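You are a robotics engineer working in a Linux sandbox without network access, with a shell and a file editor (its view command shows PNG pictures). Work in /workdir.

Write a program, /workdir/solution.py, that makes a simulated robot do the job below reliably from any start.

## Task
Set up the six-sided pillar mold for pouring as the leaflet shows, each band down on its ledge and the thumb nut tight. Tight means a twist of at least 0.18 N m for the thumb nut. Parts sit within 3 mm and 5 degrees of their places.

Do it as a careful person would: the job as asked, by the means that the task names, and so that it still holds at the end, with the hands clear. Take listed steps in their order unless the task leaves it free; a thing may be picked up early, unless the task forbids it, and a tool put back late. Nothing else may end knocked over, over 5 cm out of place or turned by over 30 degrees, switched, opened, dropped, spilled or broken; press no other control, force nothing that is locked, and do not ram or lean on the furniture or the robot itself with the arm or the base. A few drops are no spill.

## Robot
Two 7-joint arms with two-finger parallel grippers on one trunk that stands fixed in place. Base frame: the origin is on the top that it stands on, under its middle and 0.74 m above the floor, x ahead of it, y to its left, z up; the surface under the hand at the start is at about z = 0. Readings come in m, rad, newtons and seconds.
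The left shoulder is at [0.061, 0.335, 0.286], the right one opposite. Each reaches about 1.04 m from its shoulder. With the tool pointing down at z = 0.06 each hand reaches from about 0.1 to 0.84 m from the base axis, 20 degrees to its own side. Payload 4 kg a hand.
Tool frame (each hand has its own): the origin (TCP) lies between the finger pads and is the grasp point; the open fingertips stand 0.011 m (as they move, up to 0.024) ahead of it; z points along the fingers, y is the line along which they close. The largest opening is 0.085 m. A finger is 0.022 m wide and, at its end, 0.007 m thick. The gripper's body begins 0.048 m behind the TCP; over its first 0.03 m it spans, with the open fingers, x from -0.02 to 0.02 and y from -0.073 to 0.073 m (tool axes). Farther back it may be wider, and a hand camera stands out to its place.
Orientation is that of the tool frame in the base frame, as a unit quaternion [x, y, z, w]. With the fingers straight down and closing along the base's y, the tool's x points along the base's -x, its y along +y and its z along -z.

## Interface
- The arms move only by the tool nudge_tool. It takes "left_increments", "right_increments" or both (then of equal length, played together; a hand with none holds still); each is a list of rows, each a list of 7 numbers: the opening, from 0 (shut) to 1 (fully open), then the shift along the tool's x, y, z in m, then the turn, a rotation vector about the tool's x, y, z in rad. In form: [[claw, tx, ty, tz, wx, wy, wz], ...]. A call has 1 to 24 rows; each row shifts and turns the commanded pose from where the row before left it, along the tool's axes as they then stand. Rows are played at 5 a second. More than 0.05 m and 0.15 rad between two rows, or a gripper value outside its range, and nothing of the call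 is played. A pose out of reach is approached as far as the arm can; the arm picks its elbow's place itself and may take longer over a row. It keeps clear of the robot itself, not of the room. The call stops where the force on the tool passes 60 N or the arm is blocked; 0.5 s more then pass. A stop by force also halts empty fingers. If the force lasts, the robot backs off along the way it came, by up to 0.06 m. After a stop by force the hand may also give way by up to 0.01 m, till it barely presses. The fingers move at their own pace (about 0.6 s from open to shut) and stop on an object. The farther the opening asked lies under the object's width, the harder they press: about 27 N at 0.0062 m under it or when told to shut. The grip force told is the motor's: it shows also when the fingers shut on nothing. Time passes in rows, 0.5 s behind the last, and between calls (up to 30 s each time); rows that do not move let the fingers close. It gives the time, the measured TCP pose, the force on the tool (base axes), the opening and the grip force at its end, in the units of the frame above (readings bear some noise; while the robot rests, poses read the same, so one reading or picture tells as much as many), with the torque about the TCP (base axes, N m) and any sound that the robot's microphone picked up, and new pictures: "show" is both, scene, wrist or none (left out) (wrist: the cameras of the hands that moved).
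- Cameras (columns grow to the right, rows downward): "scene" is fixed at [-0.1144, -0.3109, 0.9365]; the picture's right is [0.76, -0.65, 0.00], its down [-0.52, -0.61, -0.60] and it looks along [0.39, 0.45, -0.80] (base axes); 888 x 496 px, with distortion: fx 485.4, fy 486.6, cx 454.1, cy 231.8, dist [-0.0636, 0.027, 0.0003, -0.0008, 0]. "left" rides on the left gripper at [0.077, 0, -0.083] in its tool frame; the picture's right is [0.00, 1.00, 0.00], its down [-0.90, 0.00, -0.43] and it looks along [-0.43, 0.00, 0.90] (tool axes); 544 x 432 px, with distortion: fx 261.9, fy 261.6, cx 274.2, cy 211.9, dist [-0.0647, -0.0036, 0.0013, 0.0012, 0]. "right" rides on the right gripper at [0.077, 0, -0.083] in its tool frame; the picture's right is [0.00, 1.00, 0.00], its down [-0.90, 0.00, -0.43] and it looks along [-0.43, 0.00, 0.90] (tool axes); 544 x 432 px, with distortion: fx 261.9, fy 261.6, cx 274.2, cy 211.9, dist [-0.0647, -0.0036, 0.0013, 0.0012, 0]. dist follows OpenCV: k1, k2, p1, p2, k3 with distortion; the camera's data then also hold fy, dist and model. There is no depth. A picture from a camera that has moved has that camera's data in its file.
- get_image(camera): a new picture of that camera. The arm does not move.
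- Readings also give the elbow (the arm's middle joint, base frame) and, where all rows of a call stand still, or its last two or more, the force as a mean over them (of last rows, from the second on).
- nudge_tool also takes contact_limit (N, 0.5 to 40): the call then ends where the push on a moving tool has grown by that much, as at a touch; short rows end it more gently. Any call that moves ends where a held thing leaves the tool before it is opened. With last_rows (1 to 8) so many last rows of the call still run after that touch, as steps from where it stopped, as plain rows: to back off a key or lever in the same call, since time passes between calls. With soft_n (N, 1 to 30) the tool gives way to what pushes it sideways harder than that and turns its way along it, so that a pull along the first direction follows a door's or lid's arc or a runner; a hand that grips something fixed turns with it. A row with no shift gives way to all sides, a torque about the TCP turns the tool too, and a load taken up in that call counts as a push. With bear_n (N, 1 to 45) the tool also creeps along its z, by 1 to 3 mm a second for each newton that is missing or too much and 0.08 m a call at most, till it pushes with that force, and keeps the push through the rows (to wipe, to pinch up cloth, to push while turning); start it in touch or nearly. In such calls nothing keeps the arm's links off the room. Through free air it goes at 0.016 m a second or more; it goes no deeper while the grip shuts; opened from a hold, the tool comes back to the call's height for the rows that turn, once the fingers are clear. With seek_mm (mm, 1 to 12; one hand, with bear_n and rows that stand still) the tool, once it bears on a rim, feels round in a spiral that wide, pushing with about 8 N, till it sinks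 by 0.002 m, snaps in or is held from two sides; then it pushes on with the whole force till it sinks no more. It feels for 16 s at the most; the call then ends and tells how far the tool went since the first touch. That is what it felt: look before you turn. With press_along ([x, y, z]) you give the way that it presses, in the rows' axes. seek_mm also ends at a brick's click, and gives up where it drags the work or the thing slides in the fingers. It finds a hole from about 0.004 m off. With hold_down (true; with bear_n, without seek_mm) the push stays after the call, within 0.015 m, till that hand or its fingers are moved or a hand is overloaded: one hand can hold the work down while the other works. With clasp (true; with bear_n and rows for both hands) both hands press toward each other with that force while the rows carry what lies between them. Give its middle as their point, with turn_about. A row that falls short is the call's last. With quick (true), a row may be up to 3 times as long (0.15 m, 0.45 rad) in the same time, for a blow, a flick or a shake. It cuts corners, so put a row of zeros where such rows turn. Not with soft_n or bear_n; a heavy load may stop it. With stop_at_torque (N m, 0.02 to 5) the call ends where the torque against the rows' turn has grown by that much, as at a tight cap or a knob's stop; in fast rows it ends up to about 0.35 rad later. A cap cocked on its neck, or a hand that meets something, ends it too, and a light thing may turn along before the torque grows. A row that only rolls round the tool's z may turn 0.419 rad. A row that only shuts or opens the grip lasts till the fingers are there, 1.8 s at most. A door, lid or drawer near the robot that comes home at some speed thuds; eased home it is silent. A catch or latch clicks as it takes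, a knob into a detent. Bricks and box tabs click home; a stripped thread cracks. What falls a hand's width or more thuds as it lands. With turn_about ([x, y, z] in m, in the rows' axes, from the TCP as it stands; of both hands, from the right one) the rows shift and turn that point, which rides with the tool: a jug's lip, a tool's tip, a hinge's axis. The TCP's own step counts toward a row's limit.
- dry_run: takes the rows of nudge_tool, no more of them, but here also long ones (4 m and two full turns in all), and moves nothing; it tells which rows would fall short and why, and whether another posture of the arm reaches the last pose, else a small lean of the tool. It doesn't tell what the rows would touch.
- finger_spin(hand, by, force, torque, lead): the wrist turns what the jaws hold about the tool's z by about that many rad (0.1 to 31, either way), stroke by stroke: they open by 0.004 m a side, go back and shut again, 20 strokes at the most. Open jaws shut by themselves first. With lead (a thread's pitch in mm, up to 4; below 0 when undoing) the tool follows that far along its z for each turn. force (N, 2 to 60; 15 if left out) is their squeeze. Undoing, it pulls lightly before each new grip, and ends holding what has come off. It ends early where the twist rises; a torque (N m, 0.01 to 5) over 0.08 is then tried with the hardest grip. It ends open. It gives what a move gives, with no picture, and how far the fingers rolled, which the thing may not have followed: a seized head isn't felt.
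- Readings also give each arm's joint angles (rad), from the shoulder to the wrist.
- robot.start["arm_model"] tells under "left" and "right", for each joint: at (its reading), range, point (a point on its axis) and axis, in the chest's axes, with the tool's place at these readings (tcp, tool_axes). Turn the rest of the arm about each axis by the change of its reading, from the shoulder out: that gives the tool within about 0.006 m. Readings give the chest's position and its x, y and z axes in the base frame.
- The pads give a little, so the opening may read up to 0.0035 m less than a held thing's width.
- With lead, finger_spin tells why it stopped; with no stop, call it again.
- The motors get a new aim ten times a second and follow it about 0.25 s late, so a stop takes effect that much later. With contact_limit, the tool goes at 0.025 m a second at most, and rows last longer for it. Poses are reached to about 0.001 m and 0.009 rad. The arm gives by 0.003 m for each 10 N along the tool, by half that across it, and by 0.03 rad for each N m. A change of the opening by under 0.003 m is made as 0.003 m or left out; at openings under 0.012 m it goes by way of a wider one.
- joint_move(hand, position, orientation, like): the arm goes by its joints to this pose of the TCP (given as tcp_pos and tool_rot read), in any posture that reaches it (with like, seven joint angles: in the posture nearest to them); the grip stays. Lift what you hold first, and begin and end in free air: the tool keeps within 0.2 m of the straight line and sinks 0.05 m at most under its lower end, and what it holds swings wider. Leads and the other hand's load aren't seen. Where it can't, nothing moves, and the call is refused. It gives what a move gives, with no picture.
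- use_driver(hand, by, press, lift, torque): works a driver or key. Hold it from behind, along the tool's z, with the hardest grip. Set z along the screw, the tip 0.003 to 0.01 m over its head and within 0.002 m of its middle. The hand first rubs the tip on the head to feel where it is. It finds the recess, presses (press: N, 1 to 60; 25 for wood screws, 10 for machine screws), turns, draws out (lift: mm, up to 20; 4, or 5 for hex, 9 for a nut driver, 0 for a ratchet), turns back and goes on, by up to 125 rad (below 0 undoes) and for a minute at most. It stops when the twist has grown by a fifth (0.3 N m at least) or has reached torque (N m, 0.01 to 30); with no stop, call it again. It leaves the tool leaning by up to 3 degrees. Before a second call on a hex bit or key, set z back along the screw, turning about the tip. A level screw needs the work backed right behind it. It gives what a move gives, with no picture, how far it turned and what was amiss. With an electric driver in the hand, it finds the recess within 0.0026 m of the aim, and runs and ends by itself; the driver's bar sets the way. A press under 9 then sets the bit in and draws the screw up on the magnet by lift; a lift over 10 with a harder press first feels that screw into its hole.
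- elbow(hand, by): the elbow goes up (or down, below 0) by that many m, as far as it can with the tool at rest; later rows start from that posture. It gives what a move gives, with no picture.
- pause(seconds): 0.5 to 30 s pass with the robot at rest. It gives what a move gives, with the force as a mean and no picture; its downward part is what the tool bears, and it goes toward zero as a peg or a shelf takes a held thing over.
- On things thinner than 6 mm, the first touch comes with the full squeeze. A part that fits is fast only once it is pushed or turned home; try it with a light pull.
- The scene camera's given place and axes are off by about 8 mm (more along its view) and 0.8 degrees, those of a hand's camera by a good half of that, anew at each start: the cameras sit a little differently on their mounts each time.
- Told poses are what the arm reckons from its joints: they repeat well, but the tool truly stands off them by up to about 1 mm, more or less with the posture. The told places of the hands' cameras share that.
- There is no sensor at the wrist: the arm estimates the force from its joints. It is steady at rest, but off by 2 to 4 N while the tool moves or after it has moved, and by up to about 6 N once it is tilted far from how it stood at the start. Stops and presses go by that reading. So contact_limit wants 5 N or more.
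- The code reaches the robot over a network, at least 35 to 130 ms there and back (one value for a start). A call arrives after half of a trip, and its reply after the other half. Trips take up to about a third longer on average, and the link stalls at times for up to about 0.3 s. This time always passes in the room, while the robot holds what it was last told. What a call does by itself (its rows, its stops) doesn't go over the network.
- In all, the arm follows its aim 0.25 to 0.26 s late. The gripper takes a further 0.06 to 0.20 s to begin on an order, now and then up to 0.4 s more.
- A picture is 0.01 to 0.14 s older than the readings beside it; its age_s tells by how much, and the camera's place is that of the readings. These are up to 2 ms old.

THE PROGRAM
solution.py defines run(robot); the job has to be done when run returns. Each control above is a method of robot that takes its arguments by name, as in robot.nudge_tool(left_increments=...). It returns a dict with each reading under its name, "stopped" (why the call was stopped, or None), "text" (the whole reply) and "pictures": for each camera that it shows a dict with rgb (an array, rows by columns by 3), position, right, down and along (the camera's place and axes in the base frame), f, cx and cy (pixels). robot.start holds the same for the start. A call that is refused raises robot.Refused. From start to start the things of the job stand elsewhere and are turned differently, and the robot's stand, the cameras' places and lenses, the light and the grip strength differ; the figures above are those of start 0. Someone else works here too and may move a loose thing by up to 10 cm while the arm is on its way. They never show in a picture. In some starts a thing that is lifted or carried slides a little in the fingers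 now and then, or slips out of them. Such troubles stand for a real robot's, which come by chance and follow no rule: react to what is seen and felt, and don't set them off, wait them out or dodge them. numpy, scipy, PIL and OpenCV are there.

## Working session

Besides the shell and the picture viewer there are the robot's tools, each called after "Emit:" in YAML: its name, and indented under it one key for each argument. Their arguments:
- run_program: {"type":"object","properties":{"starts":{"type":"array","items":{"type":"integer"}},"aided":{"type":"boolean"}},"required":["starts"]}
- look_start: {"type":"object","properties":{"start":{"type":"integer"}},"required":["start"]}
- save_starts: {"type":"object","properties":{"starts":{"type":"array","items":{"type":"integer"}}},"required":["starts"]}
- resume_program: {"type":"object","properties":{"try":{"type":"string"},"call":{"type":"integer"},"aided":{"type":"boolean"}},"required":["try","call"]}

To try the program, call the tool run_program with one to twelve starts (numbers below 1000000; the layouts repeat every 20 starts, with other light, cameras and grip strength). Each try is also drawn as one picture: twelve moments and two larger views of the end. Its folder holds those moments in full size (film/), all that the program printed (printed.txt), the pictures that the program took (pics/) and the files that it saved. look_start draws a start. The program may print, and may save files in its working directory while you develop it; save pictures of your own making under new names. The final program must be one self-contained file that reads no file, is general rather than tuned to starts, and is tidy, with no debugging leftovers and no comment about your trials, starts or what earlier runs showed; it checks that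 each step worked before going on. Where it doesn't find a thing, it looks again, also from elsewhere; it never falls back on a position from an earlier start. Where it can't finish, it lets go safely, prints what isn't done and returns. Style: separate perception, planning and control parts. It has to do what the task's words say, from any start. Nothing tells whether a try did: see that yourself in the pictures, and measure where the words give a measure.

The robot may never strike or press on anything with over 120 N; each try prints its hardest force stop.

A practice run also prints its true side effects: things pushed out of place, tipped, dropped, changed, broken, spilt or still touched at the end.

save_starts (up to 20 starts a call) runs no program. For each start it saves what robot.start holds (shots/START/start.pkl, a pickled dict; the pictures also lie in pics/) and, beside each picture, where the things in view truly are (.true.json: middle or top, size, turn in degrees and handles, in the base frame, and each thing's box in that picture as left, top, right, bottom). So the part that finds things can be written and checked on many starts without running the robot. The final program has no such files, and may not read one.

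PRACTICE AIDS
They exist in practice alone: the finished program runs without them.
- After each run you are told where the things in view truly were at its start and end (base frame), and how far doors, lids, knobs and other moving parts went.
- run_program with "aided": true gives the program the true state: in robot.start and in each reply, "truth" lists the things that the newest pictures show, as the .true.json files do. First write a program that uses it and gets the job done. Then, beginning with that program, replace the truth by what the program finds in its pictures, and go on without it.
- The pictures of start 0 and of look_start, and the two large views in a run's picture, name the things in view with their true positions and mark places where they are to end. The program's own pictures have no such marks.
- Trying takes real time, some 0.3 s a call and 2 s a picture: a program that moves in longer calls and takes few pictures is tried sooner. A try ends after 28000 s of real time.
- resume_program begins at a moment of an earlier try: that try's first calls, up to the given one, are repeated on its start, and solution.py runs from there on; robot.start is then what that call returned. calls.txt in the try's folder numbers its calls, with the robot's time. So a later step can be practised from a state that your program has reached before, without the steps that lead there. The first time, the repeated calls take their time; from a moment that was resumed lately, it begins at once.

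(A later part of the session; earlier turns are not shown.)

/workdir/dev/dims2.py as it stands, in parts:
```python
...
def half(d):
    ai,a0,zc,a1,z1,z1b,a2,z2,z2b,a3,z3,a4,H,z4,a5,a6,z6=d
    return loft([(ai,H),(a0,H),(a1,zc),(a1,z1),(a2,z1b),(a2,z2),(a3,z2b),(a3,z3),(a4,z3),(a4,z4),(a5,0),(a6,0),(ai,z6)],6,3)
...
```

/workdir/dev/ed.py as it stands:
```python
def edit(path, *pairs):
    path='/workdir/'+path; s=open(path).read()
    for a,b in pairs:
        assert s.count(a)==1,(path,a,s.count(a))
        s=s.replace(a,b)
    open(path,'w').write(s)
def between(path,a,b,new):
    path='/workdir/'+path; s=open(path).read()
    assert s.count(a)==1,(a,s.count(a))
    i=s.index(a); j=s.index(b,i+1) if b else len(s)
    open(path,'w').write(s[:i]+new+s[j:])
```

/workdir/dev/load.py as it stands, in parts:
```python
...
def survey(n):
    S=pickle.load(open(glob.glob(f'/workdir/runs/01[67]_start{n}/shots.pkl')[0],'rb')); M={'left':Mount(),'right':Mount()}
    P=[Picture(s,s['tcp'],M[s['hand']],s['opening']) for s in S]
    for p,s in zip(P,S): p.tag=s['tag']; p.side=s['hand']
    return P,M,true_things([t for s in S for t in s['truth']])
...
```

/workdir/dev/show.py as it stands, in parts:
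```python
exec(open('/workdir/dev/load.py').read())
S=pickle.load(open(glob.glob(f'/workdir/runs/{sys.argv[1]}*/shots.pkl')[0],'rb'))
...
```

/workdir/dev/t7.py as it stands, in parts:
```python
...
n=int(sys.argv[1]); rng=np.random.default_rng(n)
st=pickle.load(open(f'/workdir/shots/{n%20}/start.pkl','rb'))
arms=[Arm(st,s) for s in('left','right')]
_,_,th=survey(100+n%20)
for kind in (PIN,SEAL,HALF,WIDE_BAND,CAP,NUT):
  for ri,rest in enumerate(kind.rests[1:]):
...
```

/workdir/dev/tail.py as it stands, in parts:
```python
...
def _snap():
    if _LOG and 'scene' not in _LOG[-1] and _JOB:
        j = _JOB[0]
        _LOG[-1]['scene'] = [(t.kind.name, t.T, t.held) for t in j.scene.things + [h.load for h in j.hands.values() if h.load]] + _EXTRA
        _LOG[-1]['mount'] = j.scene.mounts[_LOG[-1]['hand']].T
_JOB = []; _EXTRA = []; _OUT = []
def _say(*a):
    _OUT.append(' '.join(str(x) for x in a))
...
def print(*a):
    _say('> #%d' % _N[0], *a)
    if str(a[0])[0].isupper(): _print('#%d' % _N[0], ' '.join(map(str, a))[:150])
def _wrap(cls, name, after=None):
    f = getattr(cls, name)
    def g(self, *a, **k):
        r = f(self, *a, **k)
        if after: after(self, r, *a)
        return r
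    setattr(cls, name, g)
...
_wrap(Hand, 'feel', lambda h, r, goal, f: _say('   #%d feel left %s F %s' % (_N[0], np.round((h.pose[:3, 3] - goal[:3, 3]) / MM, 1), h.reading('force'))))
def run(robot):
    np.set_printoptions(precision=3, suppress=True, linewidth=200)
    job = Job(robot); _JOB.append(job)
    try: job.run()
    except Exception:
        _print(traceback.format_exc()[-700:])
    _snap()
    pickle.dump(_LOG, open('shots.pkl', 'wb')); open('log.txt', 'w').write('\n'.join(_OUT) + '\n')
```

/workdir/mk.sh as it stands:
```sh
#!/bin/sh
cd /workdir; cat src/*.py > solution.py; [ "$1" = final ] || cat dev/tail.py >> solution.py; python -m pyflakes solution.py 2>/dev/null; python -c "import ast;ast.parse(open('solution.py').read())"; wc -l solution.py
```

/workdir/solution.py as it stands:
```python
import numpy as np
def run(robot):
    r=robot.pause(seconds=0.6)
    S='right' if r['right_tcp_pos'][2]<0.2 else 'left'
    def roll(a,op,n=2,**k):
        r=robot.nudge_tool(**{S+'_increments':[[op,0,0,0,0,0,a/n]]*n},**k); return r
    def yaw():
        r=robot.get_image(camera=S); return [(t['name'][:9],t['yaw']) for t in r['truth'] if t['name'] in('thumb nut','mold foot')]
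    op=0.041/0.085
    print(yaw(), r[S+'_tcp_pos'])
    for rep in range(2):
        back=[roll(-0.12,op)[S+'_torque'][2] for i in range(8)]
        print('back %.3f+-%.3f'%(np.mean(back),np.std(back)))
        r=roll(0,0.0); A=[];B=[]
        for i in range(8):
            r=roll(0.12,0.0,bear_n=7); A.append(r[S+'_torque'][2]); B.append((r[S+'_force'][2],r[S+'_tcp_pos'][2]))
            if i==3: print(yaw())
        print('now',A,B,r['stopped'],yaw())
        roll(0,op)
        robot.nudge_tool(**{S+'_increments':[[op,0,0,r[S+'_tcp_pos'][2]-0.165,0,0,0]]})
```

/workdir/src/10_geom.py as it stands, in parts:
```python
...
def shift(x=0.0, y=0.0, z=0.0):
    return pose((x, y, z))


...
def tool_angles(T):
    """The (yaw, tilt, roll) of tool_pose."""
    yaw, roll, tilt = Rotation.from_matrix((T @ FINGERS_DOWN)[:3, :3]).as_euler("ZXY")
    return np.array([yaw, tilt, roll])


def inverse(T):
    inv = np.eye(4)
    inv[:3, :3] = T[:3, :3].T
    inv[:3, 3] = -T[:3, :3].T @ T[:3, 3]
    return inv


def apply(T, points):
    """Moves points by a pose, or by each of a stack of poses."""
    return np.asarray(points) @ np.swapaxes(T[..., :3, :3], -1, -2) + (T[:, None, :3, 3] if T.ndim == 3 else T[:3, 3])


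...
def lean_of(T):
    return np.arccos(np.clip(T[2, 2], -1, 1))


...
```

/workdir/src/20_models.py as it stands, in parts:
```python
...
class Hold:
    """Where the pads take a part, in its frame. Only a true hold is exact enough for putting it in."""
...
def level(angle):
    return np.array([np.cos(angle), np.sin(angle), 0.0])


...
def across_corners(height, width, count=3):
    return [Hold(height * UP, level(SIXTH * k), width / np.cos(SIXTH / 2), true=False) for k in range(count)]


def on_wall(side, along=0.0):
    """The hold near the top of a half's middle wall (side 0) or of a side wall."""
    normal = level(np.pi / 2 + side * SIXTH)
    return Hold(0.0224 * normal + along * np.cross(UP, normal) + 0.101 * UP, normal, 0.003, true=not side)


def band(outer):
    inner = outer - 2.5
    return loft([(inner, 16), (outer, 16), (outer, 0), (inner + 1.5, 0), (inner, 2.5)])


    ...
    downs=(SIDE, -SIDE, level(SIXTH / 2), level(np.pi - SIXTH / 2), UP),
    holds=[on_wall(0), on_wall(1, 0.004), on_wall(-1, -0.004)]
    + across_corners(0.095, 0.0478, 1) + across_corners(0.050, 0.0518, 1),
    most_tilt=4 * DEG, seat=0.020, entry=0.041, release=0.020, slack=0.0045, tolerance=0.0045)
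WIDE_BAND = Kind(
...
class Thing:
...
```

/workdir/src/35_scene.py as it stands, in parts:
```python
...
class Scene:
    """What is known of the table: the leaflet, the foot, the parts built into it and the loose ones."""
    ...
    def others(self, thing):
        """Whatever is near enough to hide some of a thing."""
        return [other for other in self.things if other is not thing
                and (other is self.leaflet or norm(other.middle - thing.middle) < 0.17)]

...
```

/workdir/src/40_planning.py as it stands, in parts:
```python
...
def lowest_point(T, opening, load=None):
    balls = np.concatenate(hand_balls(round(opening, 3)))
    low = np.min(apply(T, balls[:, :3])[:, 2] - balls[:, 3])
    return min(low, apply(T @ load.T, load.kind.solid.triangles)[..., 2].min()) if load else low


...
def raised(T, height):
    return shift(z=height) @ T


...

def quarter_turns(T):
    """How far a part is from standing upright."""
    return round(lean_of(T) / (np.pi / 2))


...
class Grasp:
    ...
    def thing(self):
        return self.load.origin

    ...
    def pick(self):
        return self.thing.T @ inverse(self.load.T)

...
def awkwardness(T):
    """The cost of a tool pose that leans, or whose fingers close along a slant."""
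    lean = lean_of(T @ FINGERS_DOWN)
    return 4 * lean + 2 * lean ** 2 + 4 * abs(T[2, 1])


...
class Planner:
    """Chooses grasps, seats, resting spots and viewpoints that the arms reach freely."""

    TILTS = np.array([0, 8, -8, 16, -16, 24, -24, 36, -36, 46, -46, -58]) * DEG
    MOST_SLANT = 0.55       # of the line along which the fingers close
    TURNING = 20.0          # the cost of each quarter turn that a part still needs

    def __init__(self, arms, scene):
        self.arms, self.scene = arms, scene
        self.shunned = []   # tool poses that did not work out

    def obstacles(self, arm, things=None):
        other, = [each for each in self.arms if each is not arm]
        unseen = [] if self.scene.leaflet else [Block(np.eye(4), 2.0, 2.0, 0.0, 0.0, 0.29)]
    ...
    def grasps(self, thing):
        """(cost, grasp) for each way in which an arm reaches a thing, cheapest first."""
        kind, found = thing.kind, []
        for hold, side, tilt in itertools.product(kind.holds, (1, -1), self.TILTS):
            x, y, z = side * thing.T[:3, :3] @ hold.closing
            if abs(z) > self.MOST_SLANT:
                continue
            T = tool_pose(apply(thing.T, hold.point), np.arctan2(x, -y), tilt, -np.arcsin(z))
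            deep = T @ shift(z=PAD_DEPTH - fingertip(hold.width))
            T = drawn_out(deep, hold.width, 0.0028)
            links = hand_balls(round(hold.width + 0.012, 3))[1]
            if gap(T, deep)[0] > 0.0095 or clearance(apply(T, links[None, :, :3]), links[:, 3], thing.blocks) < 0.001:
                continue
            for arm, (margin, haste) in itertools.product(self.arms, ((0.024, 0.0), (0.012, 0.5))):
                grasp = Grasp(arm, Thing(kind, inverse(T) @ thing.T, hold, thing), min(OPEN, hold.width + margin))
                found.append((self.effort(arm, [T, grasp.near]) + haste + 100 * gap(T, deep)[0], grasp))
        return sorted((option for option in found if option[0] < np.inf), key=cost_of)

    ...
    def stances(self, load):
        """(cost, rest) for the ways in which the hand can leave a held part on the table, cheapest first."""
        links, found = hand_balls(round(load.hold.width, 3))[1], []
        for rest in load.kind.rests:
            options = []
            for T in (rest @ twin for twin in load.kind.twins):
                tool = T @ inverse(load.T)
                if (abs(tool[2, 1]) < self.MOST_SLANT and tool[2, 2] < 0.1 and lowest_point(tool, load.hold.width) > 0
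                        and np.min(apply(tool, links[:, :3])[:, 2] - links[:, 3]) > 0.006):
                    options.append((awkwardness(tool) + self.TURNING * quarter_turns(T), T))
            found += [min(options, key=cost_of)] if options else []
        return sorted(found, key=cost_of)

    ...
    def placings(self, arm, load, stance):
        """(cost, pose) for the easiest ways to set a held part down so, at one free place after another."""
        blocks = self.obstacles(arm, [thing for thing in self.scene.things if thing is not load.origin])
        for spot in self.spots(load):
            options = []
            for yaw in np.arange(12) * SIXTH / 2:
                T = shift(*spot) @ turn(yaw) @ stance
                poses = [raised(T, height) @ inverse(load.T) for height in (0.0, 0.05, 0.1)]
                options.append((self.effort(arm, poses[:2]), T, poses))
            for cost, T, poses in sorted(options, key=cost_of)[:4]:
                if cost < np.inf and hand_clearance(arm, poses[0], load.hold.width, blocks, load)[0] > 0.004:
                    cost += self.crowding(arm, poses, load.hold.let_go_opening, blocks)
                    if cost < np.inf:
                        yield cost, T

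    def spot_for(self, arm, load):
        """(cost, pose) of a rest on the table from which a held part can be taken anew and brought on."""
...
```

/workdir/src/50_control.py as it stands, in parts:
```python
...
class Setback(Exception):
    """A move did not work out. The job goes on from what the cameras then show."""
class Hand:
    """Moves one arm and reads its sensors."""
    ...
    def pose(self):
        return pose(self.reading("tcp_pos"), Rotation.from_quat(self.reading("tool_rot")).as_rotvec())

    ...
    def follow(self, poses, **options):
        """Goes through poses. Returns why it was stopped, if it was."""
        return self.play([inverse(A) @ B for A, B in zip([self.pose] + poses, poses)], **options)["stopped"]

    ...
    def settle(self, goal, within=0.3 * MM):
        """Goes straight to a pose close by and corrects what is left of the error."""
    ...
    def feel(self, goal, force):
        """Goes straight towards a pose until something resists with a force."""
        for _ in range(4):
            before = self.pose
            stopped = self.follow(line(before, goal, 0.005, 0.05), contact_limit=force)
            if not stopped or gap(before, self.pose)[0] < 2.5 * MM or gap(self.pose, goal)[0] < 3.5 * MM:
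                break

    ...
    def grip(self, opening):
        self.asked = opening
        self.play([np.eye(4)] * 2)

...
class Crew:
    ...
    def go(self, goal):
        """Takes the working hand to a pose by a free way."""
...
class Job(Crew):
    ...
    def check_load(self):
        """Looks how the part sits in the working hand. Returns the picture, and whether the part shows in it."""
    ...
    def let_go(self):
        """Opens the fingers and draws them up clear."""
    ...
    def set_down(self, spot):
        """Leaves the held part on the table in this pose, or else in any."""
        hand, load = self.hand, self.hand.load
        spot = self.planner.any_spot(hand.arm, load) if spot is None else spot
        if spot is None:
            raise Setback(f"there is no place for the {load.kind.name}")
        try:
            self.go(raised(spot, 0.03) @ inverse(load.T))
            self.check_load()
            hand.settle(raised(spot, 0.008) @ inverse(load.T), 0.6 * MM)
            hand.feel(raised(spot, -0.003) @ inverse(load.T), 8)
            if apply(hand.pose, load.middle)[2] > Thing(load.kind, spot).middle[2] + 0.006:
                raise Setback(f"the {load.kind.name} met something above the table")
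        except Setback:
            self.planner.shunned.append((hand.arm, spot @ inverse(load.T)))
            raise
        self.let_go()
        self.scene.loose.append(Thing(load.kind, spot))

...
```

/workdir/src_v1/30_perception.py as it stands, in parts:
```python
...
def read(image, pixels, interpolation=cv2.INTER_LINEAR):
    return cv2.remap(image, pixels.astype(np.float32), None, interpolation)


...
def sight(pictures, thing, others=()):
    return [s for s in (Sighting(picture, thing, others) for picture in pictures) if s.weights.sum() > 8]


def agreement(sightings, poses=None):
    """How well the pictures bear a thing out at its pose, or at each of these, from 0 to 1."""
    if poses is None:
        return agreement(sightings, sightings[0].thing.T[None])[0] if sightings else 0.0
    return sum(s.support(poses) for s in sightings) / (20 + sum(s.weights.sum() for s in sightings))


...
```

```bash
cd /workdir; export OMP_NUM_THREADS=1; cat > dev/t8.py <<'EOF'
exec(open('/workdir/dev/load.py').read())
n=3
st=pickle.load(open(f'/workdir/shots/{n%20}/start.pkl','rb'))
arms=[Arm(st,s) for s in('left','right')]
_,_,th=survey(100+n%20)
for kind in (WIDE_BAND,CAP):
  for ri,rest in enumerate(kind.rests):
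    sc=Scene(); sc.leaflet=[t for t in th if t.kind is LEAFLET][0]; sc.foot=[t for t in th if t.kind is FOOT][0]
    pl=Planner(arms,sc)
    t=Thing(kind,shift(0.35,0.0)@rest)
    print(kind.name,ri,np.round(rest,3).tolist())
    seen=set()
    for c,g in pl.grasps(t):
        key=(kind.holds.index(g.load.hold),tuple(np.round(tool_angles(g.pick)/DEG)[1:]))
        if key in seen: continue
        seen.add(key)
        print('   ',key,round(c,1),[(round(c,1),quarter_turns(T)) for c,T in pl.stances(g.load)])
EOF
python dev/t8.py | head -90
```

```text
wide band 0 [[1.0, 0.0, 0.0, 0.0], [0.0, 1.0, 0.0, 0.0], [0.0, 0.0, 1.0, 0.0], [0.0, 0.0, 0.0, 1.0]]
    (2, (np.float64(0.0), np.float64(0.0))) 0.2 [(np.float64(0.0), 0)]
    (0, (np.float64(0.0), np.float64(0.0))) 0.2 [(np.float64(0.0), 0)]
    (1, (np.float64(0.0), np.float64(0.0))) 0.2 [(np.float64(0.0), 0)]
    (3, (np.float64(0.0), np.float64(0.0))) 0.3 [(np.float64(0.0), 0)]
    (5, (np.float64(0.0), np.float64(0.0))) 0.3 [(np.float64(0.0), 0)]
    (4, (np.float64(0.0), np.float64(0.0))) 0.3 [(np.float64(0.0), 0)]
    (0, (np.float64(-8.0), np.float64(-0.0))) 0.9 [(np.float64(0.6), 0)]
    (2, (np.float64(-8.0), np.float64(0.0))) 0.9 [(np.float64(0.6), 0)]
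    (1, (np.float64(8.0), np.float64(0.0))) 0.9 [(np.float64(0.6), 0)]
    (1, (np.float64(-8.0), np.float64(0.0))) 0.9 [(np.float64(0.6), 0)]
    (2, (np.float64(8.0), np.float64(0.0))) 0.9 [(np.float64(0.6), 0)]
    (0, (np.float64(8.0), np.float64(0.0))) 0.9 [(np.float64(0.6), 0)]
    (3, (np.float64(-8.0), np.float64(0.0))) 1.0 [(np.float64(0.6), 0)]
    (4, (np.float64(-8.0), np.float64(0.0))) 1.0 [(np.float64(0.6), 0)]
    (5, (np.float64(-8.0), np.float64(0.0))) 1.0 [(np.float64(0.6), 0)]
    (3, (np.float64(8.0), np.float64(0.0))) 1.0 [(np.float64(0.6), 0)]
    (5, (np.float64(8.0), np.float64(0.0))) 1.0 [(np.float64(0.6), 0)]
    (4, (np.float64(8.0), np.float64(0.0))) 1.0 [(np.float64(0.6), 0)]
    (1, (np.float64(16.0), np.float64(0.0))) 1.7 [(np.float64(1.3), 0)]
    (1, (np.float64(-16.0), np.float64(0.0))) 1.7 [(np.float64(1.3), 0)]
    (2, (np.float64(16.0), np.float64(0.0))) 1.7 [(np.float64(1.3), 0)]
    (0, (np.float64(16.0), np.float64(0.0))) 1.7 [(np.float64(1.3), 0)]
    (0, (np.float64(-16.0), np.float64(0.0))) 1.7 [(np.float64(1.3), 0)]
    (2, (np.float64(-16.0), np.float64(0.0))) 1.7 [(np.float64(1.3), 0)]
    (3, (np.float64(-16.0), np.float64(0.0))) 1.8 [(np.float64(1.3), 0)]
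    (3, (np.float64(16.0), np.float64(0.0))) 1.8 [(np.float64(1.3), 0)]
    (5, (np.float64(16.0), np.float64(0.0))) 1.8 [(np.float64(1.3), 0)]
    (4, (np.float64(16.0), np.float64(0.0))) 1.8 [(np.float64(1.3), 0)]
    (4, (np.float64(-16.0), np.float64(0.0))) 1.8 [(np.float64(1.3), 0)]
    (5, (np.float64(-16.0), np.float64(0.0))) 1.8 [(np.float64(1.3), 0)]
    (1, (np.float64(24.0), np.float64(0.0))) 2.5 [(np.float64(2.0), 0)]
    (0, (np.float64(24.0), np.float64(-0.0))) 2.5 [(np.float64(2.0), 0)]
    (2, (np.float64(24.0), np.float64(0.0))) 2.5 [(np.float64(2.0), 0)]
    (1, (np.float64(-24.0), np.float64(0.0))) 2.5 [(np.float64(2.0), 0)]
    (0, (np.float64(-24.0), np.float64(0.0))) 2.6 [(np.float64(2.0), 0)]
    (2, (np.float64(-24.0), np.float64(0.0))) 2.6 [(np.float64(2.0), 0)]
    (3, (np.float64(-24.0), np.float64(0.0))) 2.7 [(np.float64(2.0), 0)]
    (3, (np.float64(24.0), np.float64(0.0))) 2.7 [(np.float64(2.0), 0), (np.float64(27.3), 1)]
    (5, (np.float64(24.0), np.float64(0.0))) 2.7 [(np.float64(2.0), 0), (np.float64(27.3), 1)]
    (4, (np.float64(24.0), np.float64(0.0))) 2.7 [(np.float64(2.0), 0), (np.float64(27.3), 1)]
    (4, (np.float64(-24.0), np.float64(0.0))) 2.8 [(np.float64(2.0), 0)]
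    (5, (np.float64(-24.0), np.float64(-0.0))) 2.8 [(np.float64(2.0), 0)]
    (0, (np.float64(36.0), np.float64(0.0))) 3.9 [(np.float64(3.3), 0), (np.float64(28.3), 1)]
    (2, (np.float64(36.0), np.float64(-0.0))) 3.9 [(np.float64(3.3), 0), (np.float64(28.3), 1)]
    (1, (np.float64(36.0), np.float64(0.0))) 4.0 [(np.float64(3.3), 0), (np.float64(28.3), 1)]
    (1, (np.float64(-36.0), np.float64(0.0))) 4.1 [(np.float64(3.3), 0)]
    (3, (np.float64(-36.0), np.float64(0.0))) 4.1 [(np.float64(3.3), 0)]
    (3, (np.float64(36.0), np.float64(0.0))) 4.2 [(np.float64(3.3), 0), (np.float64(25.5), 1)]
    (4, (np.float64(36.0), np.float64(0.0))) 4.2 [(np.float64(3.3), 0), (np.float64(25.5), 1)]
    (5, (np.float64(36.0), np.float64(0.0))) 4.2 [(np.float64(3.3), 0), (np.float64(25.5), 1)]
    (2, (np.float64(-36.0), np.float64(0.0))) 4.5 [(np.float64(3.3), 0)]
    (0, (np.float64(-36.0), np.float64(-0.0))) 4.5 [(np.float64(3.3), 0)]
    (4, (np.float64(-36.0), np.float64(0.0))) 4.6 [(np.float64(3.3), 0)]
    (5, (np.float64(-36.0), np.float64(0.0))) 4.6 [(np.float64(3.3), 0)]
    (0, (np.float64(46.0), np.float64(-0.0))) 5.5 [(np.float64(27.2), 1)]
    (2, (np.float64(46.0), np.float64(0.0))) 5.5 [(np.float64(27.2), 1)]
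    (1, (np.float64(46.0), np.float64(0.0))) 5.7 [(np.float64(27.2), 1)]
    (3, (np.float64(-46.0), np.float64(0.0))) 5.7 [(np.float64(4.5), 0), (np.float64(24.3), 1)]
    (1, (np.float64(-46.0), np.float64(0.0))) 5.8 [(np.float64(4.5), 0), (np.float64(27.2), 1)]
wide band 1 [[1.0, -0.0, 0.0, -0.0], [-0.0, 0.0, 1.0, -0.008], [-0.0, -1.0, 0.0, 0.03], [0.0, 0.0, 0.0, 1.0]]
    (3, (np.float64(0.0), np.float64(0.0))) 0.0 [(np.float64(20.0), 1)]
    (3, (np.float64(-8.0), np.float64(0.0))) 0.6 [(np.float64(20.6), 1)]
    (3, (np.float64(8.0), np.float64(0.0))) 0.6 [(np.float64(20.6), 1)]
    (3, (np.float64(-16.0), np.float64(0.0))) 1.3 [(np.float64(21.3), 1)]
    (3, (np.float64(16.0), np.float64(0.0))) 1.3 [(np.float64(21.3), 1)]
    (3, (np.float64(-24.0), np.float64(0.0))) 2.1 [(np.float64(22.0), 1)]
    (3, (np.float64(24.0), np.float64(0.0))) 2.1 [(np.float64(22.0), 1)]
    (3, (np.float64(-36.0), np.float64(0.0))) 3.4 [(np.float64(23.3), 1)]
    (3, (np.float64(36.0), np.float64(0.0))) 3.5 [(np.float64(23.3), 1)]
    (2, (np.float64(0.0), np.float64(-30.0))) 4.7 [(np.float64(24.6), 1)]
    (2, (np.float64(0.0), np.float64(30.0))) 4.7 [(np.float64(24.6), 1)]
    (2, (np.float64(8.0), np.float64(-30.0))) 4.8 [(np.float64(24.7), 1)]
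    (2, (np.float64(8.0), np.float64(30.0))) 4.8 [(np.float64(24.7), 1)]
    (0, (np.float64(0.0), np.float64(-30.0))) 4.8 [(np.float64(24.6), 1)]
    (0, (np.float64(0.0), np.float64(30.0))) 4.8 [(np.float64(24.6), 1)]
    (0, (np.float64(-8.0), np.float64(30.0))) 4.9 [(np.float64(24.7), 1)]
    (0, (np.float64(-8.0), np.float64(-30.0))) 4.9 [(np.float64(24.7), 1)]
    (2, (np.float64(-8.0), np.float64(-30.0))) 4.9 [(np.float64(24.7), 1)]
    (3, (np.float64(-46.0), np.float64(0.0))) 4.9 [(np.float64(24.5), 1)]
    (2, (np.float64(-8.0), np.float64(30.0))) 4.9 [(np.float64(24.7), 1)]
    (0, (np.float64(8.0), np.float64(-30.0))) 5.1 [(np.float64(24.7), 1)]
    (2, (np.float64(16.0), np.float64(30.0))) 5.1 [(np.float64(25.0), 1)]
    (2, (np.float64(16.0), np.float64(-30.0))) 5.1 [(np.float64(25.0), 1)]
    (0, (np.float64(8.0), np.float64(30.0))) 5.1 [(np.float64(24.7), 1)]
    (3, (np.float64(46.0), np.float64(0.0))) 5.1 [(np.float64(24.5), 1)]
    (0, (np.float64(-16.0), np.float64(30.0))) 5.1 [(np.float64(25.0), 1)]
    (0, (np.float64(-16.0), np.float64(-30.0))) 5.1 [(np.float64(25.0), 1)]
    (0, (np.float64(16.0), np.float64(-30.0))) 5.5 [(np.float64(25.0), 1)]
    (0, (np.float64(16.0), np.float64(30.0))) 5.5 [(np.float64(25.0), 1)]Traceback (most recent call last):
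  File "/workdir/dev/t8.py", line 17, in <module>
    print('   ',key,round(c,1),[(round(c,1),quarter_turns(T)) for c,T in pl.stances(g.load)])
    ~~~~~^^^^^^^^^^^^^^^^^^^^^^^^^^^^^^^^^^^^^^^^^^^^^^^^^^^^^^^^^^^^^^^^^^^^^^^^^^^^^^^^^^^^
BrokenPipeError: [Errno 32] Broken pipe
```

```bash
cd /workdir; export OMP_NUM_THREADS=1; python - <<'EOF'
exec(open('dev/ed.py').read())
edit('src/40_planning.py',
("gap(T, deep)[0] > 0.0095 or", "gap(T, deep)[0] > 0.011 or"),
("""                tool = T @ inverse(load.T)
                if (abs(tool[2, 1]) < self.MOST_SLANT and tool[2, 2] < 0.1 and lowest_point(tool, load.hold.width) > 0
                        and np.min(apply(tool, links[:, :3])[:, 2] - links[:, 3]) > 0.006):
                    options.append((awkwardness(tool) + self.TURNING * quarter_turns(T), T))
""","""                hover = max(0.0, 0.001 - lowest_point(T @ inverse(load.T), load.hold.width))
                tool = raised(T, hover) @ inverse(load.T)
                if (abs(tool[2, 1]) < self.MOST_SLANT and tool[2, 2] < 0.1 and hover < self.MOST_HOVER
                        and np.min(apply(tool, links[:, :3])[:, 2] - links[:, 3]) > 0.006):
                    options.append((awkwardness(tool) + 300 * hover + self.TURNING * quarter_turns(T), T))
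"""),
("""    TURNING = 20.0 ""","""    MOST_HOVER = 0.008      # of a part that is let go because the fingertips have reached the table
    TURNING = 20.0 """),
("""                poses = [raised(T, height) @ inverse(load.T) for height in (0.0, 0.05, 0.1)]
""","""                poses = [raised(tool_at_rest(load, T), height) for height in (0.0, 0.05, 0.1)]
"""),
("""def quarter_turns(T):""","""def tool_at_rest(load, spot):
    \"\"\"The tool pose that sets a held part on the table, or as near to it as the fingertips allow.\"\"\"
    T = spot @ inverse(load.T)
    return raised(T, max(0.0, 0.001 - lowest_point(T, load.hold.width)))


def quarter_turns(T):"""),
)
edit('src/40_planning.py',
("""                hover = max(0.0, 0.001 - lowest_point(T @ inverse(load.T), load.hold.width))
                tool = raised(T, hover) @ inverse(load.T)
""","""                tool = tool_at_rest(load, T)
                hover = gap(tool @ load.T, T)[0]
"""))
between('src/50_control.py',"""        try:
            self.go(raised(spot, 0.03) @ inverse(load.T))""","""        self.let_go()
        self.scene.loose.append(Thing(load.kind, spot))""","""        try:
            self.go(raised(tool_at_rest(load, spot), 0.03))
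            self.check_load()
            goal = tool_at_rest(load, spot)
            hand.settle(raised(goal, 0.008), 0.6 * MM)
            hand.feel(raised(goal, -0.003), 8)
            if hand.pose[2, 3] > goal[2, 3] + 0.006:
                raise Setback(f"the {load.kind.name} met something above the table")
        except Setback:
            self.planner.shunned.append((hand.arm, tool_at_rest(load, spot)))
            raise
""")
EOF
timeout 550 python dev/t7.py 3 & timeout 550 python dev/t7.py 8; wait
```

```text
wick pin 1 [ 0.43 -0.27] r6 [24.  0.]->[-76.   0.] q0 | [0. 0.] seat 3s
wick pin 1 [0.17 0.1 ] r6 [0. 0.]->[0. 0.] q1 | l6 [36.  0.]->[-64.   0.] q0 | [0. 0.] seat 4s
seal 1 [ 0.39 -0.24] r0 [36. 30.]->[-64.   0.] q0 | [0. 0.] seat 1s
seal 1 [ 0.24 -0.2 ] l3 [0. 0.]->[0. 0.] q1 | l3 [36.  0.]->[-62.   0.] q0 | [0. 0.] seat 3s
seal 2 [ 0.47 -0.19] l1 [-36.   0.]->[ 44. -30.] q1 | r4 [-58.   0.]->[40.  0.] q0 | [0. 0.] seat 4s
mold half 1 [ 0.5  -0.29] r4 [24.  0.]->[-69.   0.] q0 | [0. 0.] seat 1s
mold half 2 [0.28 0.03] NONE 0s
mold half 3 [ 0.25 -0.02] r1 [-36. -30.]->[57.  0.] q0 | [0. 0.] seat 1s
mold half 4 [ 0.27 -0.01] r2 [ 16. -30.]->[-77.   0.] q0 | [0. 0.] seat 1s
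seal 2 [ 0.12 -0.22] l5 [-36.   0.]->[46.  0.] q1 | l5 [46. -0.]->[-52.   0.] q0 | [0. 0.] seat 5s
mold half 5 [0.42 0.06] r4 [-46.   0.]->[41. -0.] q1 | l4 [24.  0.]->[-69.   0.] q0 | [0. 0.] seat 2s
mold half 1 [ 0.1  -0.15] r3 [46.  0.]->[-47.   0.] q0 | [0. 0.] seat 1s
mold half 2 [ 0.12 -0.16] NONE 0s
mold half 3 [0.24 0.09] r1 [ -8. -30.]->[ -8. -30.] q1 | l1 [16. 30.]->[-77.   0.] q0 | [0. 0.] seat 1s
wide band 1 [ 0.34 -0.27] l0 [36. 30.]->[-54.   0.] q0 | [0. 0.] seat 2s
mold half 4 [ 0.22 -0.23] r2 [ 46. -30.]->[-47.   0.] q0 | [0. 0.] seat 1s
mold half 5 [0.3  0.08] l4 [36.  0.]->[-51.   0.] q1 | l4 [24.  0.]->[-69.   0.] q0 | [0. 0.] seat 2s
wide band 2 [0.28 0.04] l5 [36.  0.]->[-54.  -0.] q1 | l5 [36. -0.]->[-54.   0.] q0 | [0. 0.] seat 4s
wide band 1 [ 0.25 -0.01] r3 [36.  0.]->[-54.   0.] q0 | [0. 0.] seat 2s
centering cap 1 [ 0.47 -0.16] r3 [24.  0.]->[-66.   0.] q0 | [0. 0.] seat 2s
wide band 2 [ 0.3  -0.26] r4 [36.  0.]->[-54.   0.] q1 | r4 [24. -0.]->[-66.   0.] q0 | [0. 0.] seat 4s
centering cap 1 [ 0.2  -0.22] r3 [36.  0.]->[-54.   0.] q0 | [0. 0.] seat 2s
centering cap 2 [ 0.42 -0.22] r5 [24.  0.]->[-66.   0.] q1 | l5 [46. -0.]->[-44.  -0.] q0 | [0. 0.] seat 5s
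thumb nut 1 [ 0.24 -0.11] l5 [24. -8.]->[-66.  -0.] q0 | [0. 0.] seat 2s
centering cap 2 [0.33 0.03] r5 [-46.   0.]->[44.  0.] q1 | r5 [24. -0.]->[-66.   0.] q0 | [0. 0.] seat 5s
thumb nut 1 [ 0.32 -0.02] l0 [36. 22.]->[-54.   0.] q0 | [0. 0.] seat 2s
thumb nut 2 [ 0.41 -0.22] r0 [36.  0.]->[-54.  -8.] q1 | l0 [36. -8.]->[-54.   0.] q0 | [0. 0.] seat 5s
thumb nut 2 [0.27 0.05] l0 [36.  0.]->[-54.  -8.] q1 | r0 [36. -8.]->[-54.   0.] q0 | [0. 0.] seat 7s
```

```bash
cd /workdir; export OMP_NUM_THREADS=1; cat > dev/t8.py <<'EOF'
exec(open('/workdir/dev/load.py').read())
n=3
st=pickle.load(open(f'/workdir/shots/{n%20}/start.pkl','rb'))
arms=[Arm(st,s) for s in('left','right')]
_,_,th=survey(100+n%20)
for kind in (HALF,):
  for ri,rest in enumerate(kind.rests):
    if ri!=2: continue
    sc=Scene(); sc.leaflet=[t for t in th if t.kind is LEAFLET][0]; sc.foot=[t for t in th if t.kind is FOOT][0]
    pl=Planner(arms,sc)
    t=Thing(kind,shift(0.35,0.0)@rest)
    print(kind.name,ri,np.round(rest,3).tolist())
    seen=set()
    for c,g in pl.grasps(t):
        key=(kind.holds.index(g.load.hold),tuple(int(x) for x in np.round(tool_angles(g.pick)/DEG)[1:]))
        if key in seen: continue
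        seen.add(key)
        print('   ',key,round(c,1),[(float(round(c,1)),quarter_turns(T)) for c,T in pl.stances(g.load)], pl.spot_for(g.arm,g.load)[0])
EOF
python dev/t8.py | head -40
```

```text
mold half 2 [[1.0, -0.0, -0.0, 0.0], [-0.0, 0.0, -1.0, 0.055], [0.0, 1.0, 0.0, -0.0], [0.0, 0.0, 0.0, 1.0]]
```

```bash
cd /workdir; export OMP_NUM_THREADS=1; python - <<'EOF'
exec(open('dev/ed.py').read())
edit('src/40_planning.py',("gap(T, deep)[0] > 0.011 or", "gap(T, deep)[0] > 0.0095 or"))
edit('src/20_models.py',
("""    holds=[on_wall(0), on_wall(1, 0.004), on_wall(-1, -0.004)]
    + across_corners(0.095, 0.0478, 1) + across_corners(0.050, 0.0518, 1),
""","""    holds=[on_wall(0), on_wall(1, 0.004), on_wall(-1, -0.004), across_seam(0.095, 0.0552), across_seam(0.062, 0.0598)],
"""),
("""def band(outer):""","""def across_seam(height, width):
    \"\"\"The hold on both edges of a half.\"\"\"
    return Hold(np.array([0.0, 0.003, height]), level(0.0), width, true=False)


def band(outer):"""))
EOF
python dev/t8.py | head -40; sed -i 's/^for kind in (PIN,SEAL,HALF,WIDE_BAND,CAP,NUT):/for kind in (PIN,SEAL,HALF,WIDE_BAND,CAP,NUT) if len(sys.argv)<3 else (HALF,):/' dev/t7.py; for n in 3 8 11 14; do python dev/t7.py $n h; done
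```

```text
mold half 2 [[1.0, -0.0, -0.0, 0.0], [-0.0, 0.0, -1.0, 0.055], [0.0, 1.0, 0.0, -0.0], [0.0, 0.0, 0.0, 1.0]]
    (4, (0, 0)) 0.8 [(20.0, 1)] 20.002903295427238
    (3, (0, 0)) 0.8 [(20.0, 1)] 20.001707133062794
    (4, (-8, 0)) 1.5 [(20.6, 1)] 20.631274919492878
    (4, (8, 0)) 1.5 [(20.6, 1)] 20.606072800537895
    (3, (-8, 0)) 1.5 [(20.6, 1)] 20.609205081578146
    (3, (8, 0)) 1.5 [(20.6, 1)] 20.605931328818144
mold half 1 [ 0.43 -0.27] r3 [36.  0.]->[-57.   0.] q0 | [0. 0.] seat 2s
mold half 2 [0.28 0.03] r3 [8. 0.]->[-82.   0.] q0 | [0. 0.] seat 1s
mold half 3 [ 0.25 -0.02] r1 [-36. -30.]->[57.  0.] q0 | [0. 0.] seat 1s
mold half 4 [ 0.27 -0.01] r2 [ 16. -30.]->[-77.   0.] q0 | [0. 0.] seat 1s
mold half 5 [0.42 0.06] r4 [-46.   0.]->[41. -0.] q1 | l4 [24.  0.]->[-69.   0.] q0 | [0. 0.] seat 2s
mold half 1 [0.17 0.1 ] r4 [0. 0.]->[0. 0.] q1 | l4 [36.  0.]->[-57.  -0.] q0 | [0. 0.] seat 3s
mold half 2 [ 0.1  -0.15] l4 [0. 0.]->[0. 0.] q1 | l3 [8. 0.]->[-82.  -0.] q0 | [0. 0.] seat 1s
mold half 3 [ 0.14 -0.04] r1 [46. 30.]->[-47.   0.] q0 | [0. 0.] seat 1s
mold half 4 [ 0.33 -0.17] r2 [-36.  30.]->[57.  0.] q0 | [0. 0.] seat 1s
mold half 5 [ 0.26 -0.21] l4 [-24.  -0.]->[-24.   0.] q2 | l4 [46.  0.]->[-41.   0.] q1 | r2 [-24. -30.]->[69.  0.] q0 | [0. 0.] seat 3s
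mold half 1 [ 0.39 -0.05] l4 [16.  0.]->[-77.   0.] q0 | [0. 0.] seat 2s
mold half 2 [ 0.35 -0.19] l3 [8. 0.]->[-82.   0.] q0 | [0. 0.] seat 1s
mold half 3 [0.65 0.02] r1 [-24. -30.]->[69.  0.] q0 | [0. 0.] seat 1s
mold half 4 [ 0.66 -0.03] r2 [  0. -30.]->[-93.   0.] q0 | [0. 0.] seat 1s
mold half 5 [ 0.42 -0.03] l4 [24.  0.]->[-63.   0.] q1 | l4 [36.  0.]->[-57.   0.] q0 | [0. 0.] seat 2s
mold half 1 [0.34 0.14] l4 [36. -0.]->[-57.   0.] q0 | [0. 0.] seat 2s
mold half 2 [0.35 0.25] l3 [8. 0.]->[-82.   0.] q0 | [0. 0.] seat 1s
mold half 3 [0.31 0.28] l1 [ 16. -30.]->[16. 30.] q1 | r4 [24.  0.]->[-69.   0.] q0 | [0. 0.] seat 2s
mold half 4 [0.24 0.29] NONE 0s
mold half 5 [0.27 0.29] r1 [-36.   0.]->[ 51. -30.] q1 | r1 [46. 30.]->[-47.   0.] q0 | [0. 0.] seat 2s
```

```bash
cd /workdir; python - <<'EOF'
exec(open('dev/ed.py').read())
edit('dev/tail.py',("def run(robot):\n    np.set_printoptions(precision=3, suppress=True, linewidth=200)\n",
'''exec(open('/workdir/dev/cfg.py').read()) if False else None
#CFG
_RNG = [None]; _DONE = set()
_travel = Hand.travel
def _t(self, poses):
    names = [f.name for f in traceback.extract_stack()]
    if self.load and 'put_in' in names and names[-2] == 'go':
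        step = len(_JOB[0].scene.built)
        if step not in _DONE:
            _DONE.add(step)
            if _RNG[0].random() < _DROPS.get(step, 0):
                i = int(_RNG[0].integers(1, len(poses)))
                _travel(self, poses[:i])
                self.asked = min(OPEN, self.load.hold.width + 0.012)
                self.follow(poses[i:i + 2])
                self.grip(0.0)
                print('Test drop', self.load.kind.name, i, len(poses), np.round(apply(self.pose, self.load.middle), 3))
                raise Setback('test drop')
    return _travel(self, poses)
Hand.travel = _t
_build = Job.build_in
def _b(self, kind, step):
    if step > _UNTIL: raise Setback('end of test')
    return _build(self, kind, step)
Job.build_in = _b
def _found(sc, r, pictures, kinds, *a):
    _snap()
    if sc.fallen: _say('   #%d found' % _N[0], [k.name for k in kinds], [(t.kind.name, np.round(t.middle, 3), round(lean_of(t.T) / DEG), round(agreement(sight(pictures, t, sc.others(t))), 2)) for t in r])
_wrap(Scene, 'find_parts', _found)
_wrap(Planner, 'grasp_for', lambda p, g, things: _say('   #%d grasp' % _N[0], g and (g.arm.side, g.thing.kind.name, g.thing.kind.holds.index(g.load.hold), np.round(tool_angles(g.pick) / DEG), np.round(g.pick[:3, 3], 3))))
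_wrap(Job, 'set_down', lambda j, r, spot: _say('   #%d set down' % _N[0], np.round(j.scene.loose[-1].middle, 3), round(lean_of(j.scene.loose[-1].T) / DEG), np.round(tool_angles(j.hand.pose) / DEG)))
def run(robot):
    _RNG[0] = np.random.default_rng(int(robot.start['pictures']['scene']['rgb'].sum()) + _SEED)
    np.set_printoptions(precision=3, suppress=True, linewidth=200)
'''))
s=open('dev/tail.py').read().replace("exec(open('/workdir/dev/cfg.py').read()) if False else None\n#CFG\n","")
open('dev/tail.py','w').write(s)
open('mk.sh','w').write('''#!/bin/sh
cd /workdir; cat src/*.py > solution.py; [ "$1" = final ] || cat dev/cfg.py dev/tail.py >> solution.py; python -m pyflakes solution.py 2>/dev/null; python -c "import ast;ast.parse(open('solution.py').read())"; wc -l solution.py
''')
open('dev/cfg.py','w').write('_DROPS = {}; _UNTIL = 9; _SEED = 0\n')
EOF
./mk.sh
```

```text
2036 solution.py
```

Emit:
run_program:
  starts: [129]
  aided: true

```text
start 129: the program ran to its end; ended at 940 s after 471 calls; force stops 0; side effects: none; picture: runs/024_start129/film.png
truly, at the start (base frame, m): mold foot middle [0.361, -0.003, 0.015], turned 15.0 degrees; wick pin middle [0.212, 0.071, 0.064], turned 43.0 degrees; mold seal middle [0.226, -0.041, 0.012], turned 86.0 degrees; mold half middle [0.187, 0.169, 0.055], turned -139.0 degrees; mold half middle [0.456, 0.238, 0.055], turned 7.0 degrees; wide band middle [0.257, -0.374, 0.008], turned -112.0 degrees; narrow band middle [0.238, -0.211, 0.008], turned -119.0 degrees; centering cap middle [0.398, -0.364, 0.008], turned 24.0 degrees; thumb nut middle [0.36, -0.226, 0.01], turned 44.0 degrees; leaflet middle [0.607, -0.077, 0.133], turned -96.0 degrees
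truly, at the end (base frame, m): mold foot middle [0.361, -0.003, 0.015], turned 15.0 degrees; wick pin middle [0.361, -0.003, 0.078], turned -48.0 degrees; mold half middle [0.365, -0.017, 0.075], turned -167.0 degrees; mold half middle [0.358, 0.01, 0.075], turned 13.0 degrees; wide band middle [0.361, -0.004, 0.05], turned -46.0 degrees; narrow band middle [0.362, -0.004, 0.104], turned 133.0 degrees; centering cap middle [0.361, -0.004, 0.127], turned 73.0 degrees; thumb nut middle [0.361, -0.003, 0.145], turned -104.0 degrees
#82 The wick pin stopped 5.6 mm high.
#91 The wick pin stopped 5.2 mm high.
#136 The seal stopped 6.8 mm high.
#144 The seal stopped 7.4 mm high.
#152 The seal stopped 6.8 mm high.
#272 Setback: the wide band does not show between the fingers.
#328 Setback: the left hand was stopped: stopped in row 24 (left hand): the held thing left the tool; the commanded pose is now the measured one.
#329 Setback: the narrow band is not in the hand.
#464 Twist on the nut: 0.33 N m. 0.20124999999999998 [0.509 0.299 0.219 0.039 0.499 0.579]
#471 The mold is set up.
```

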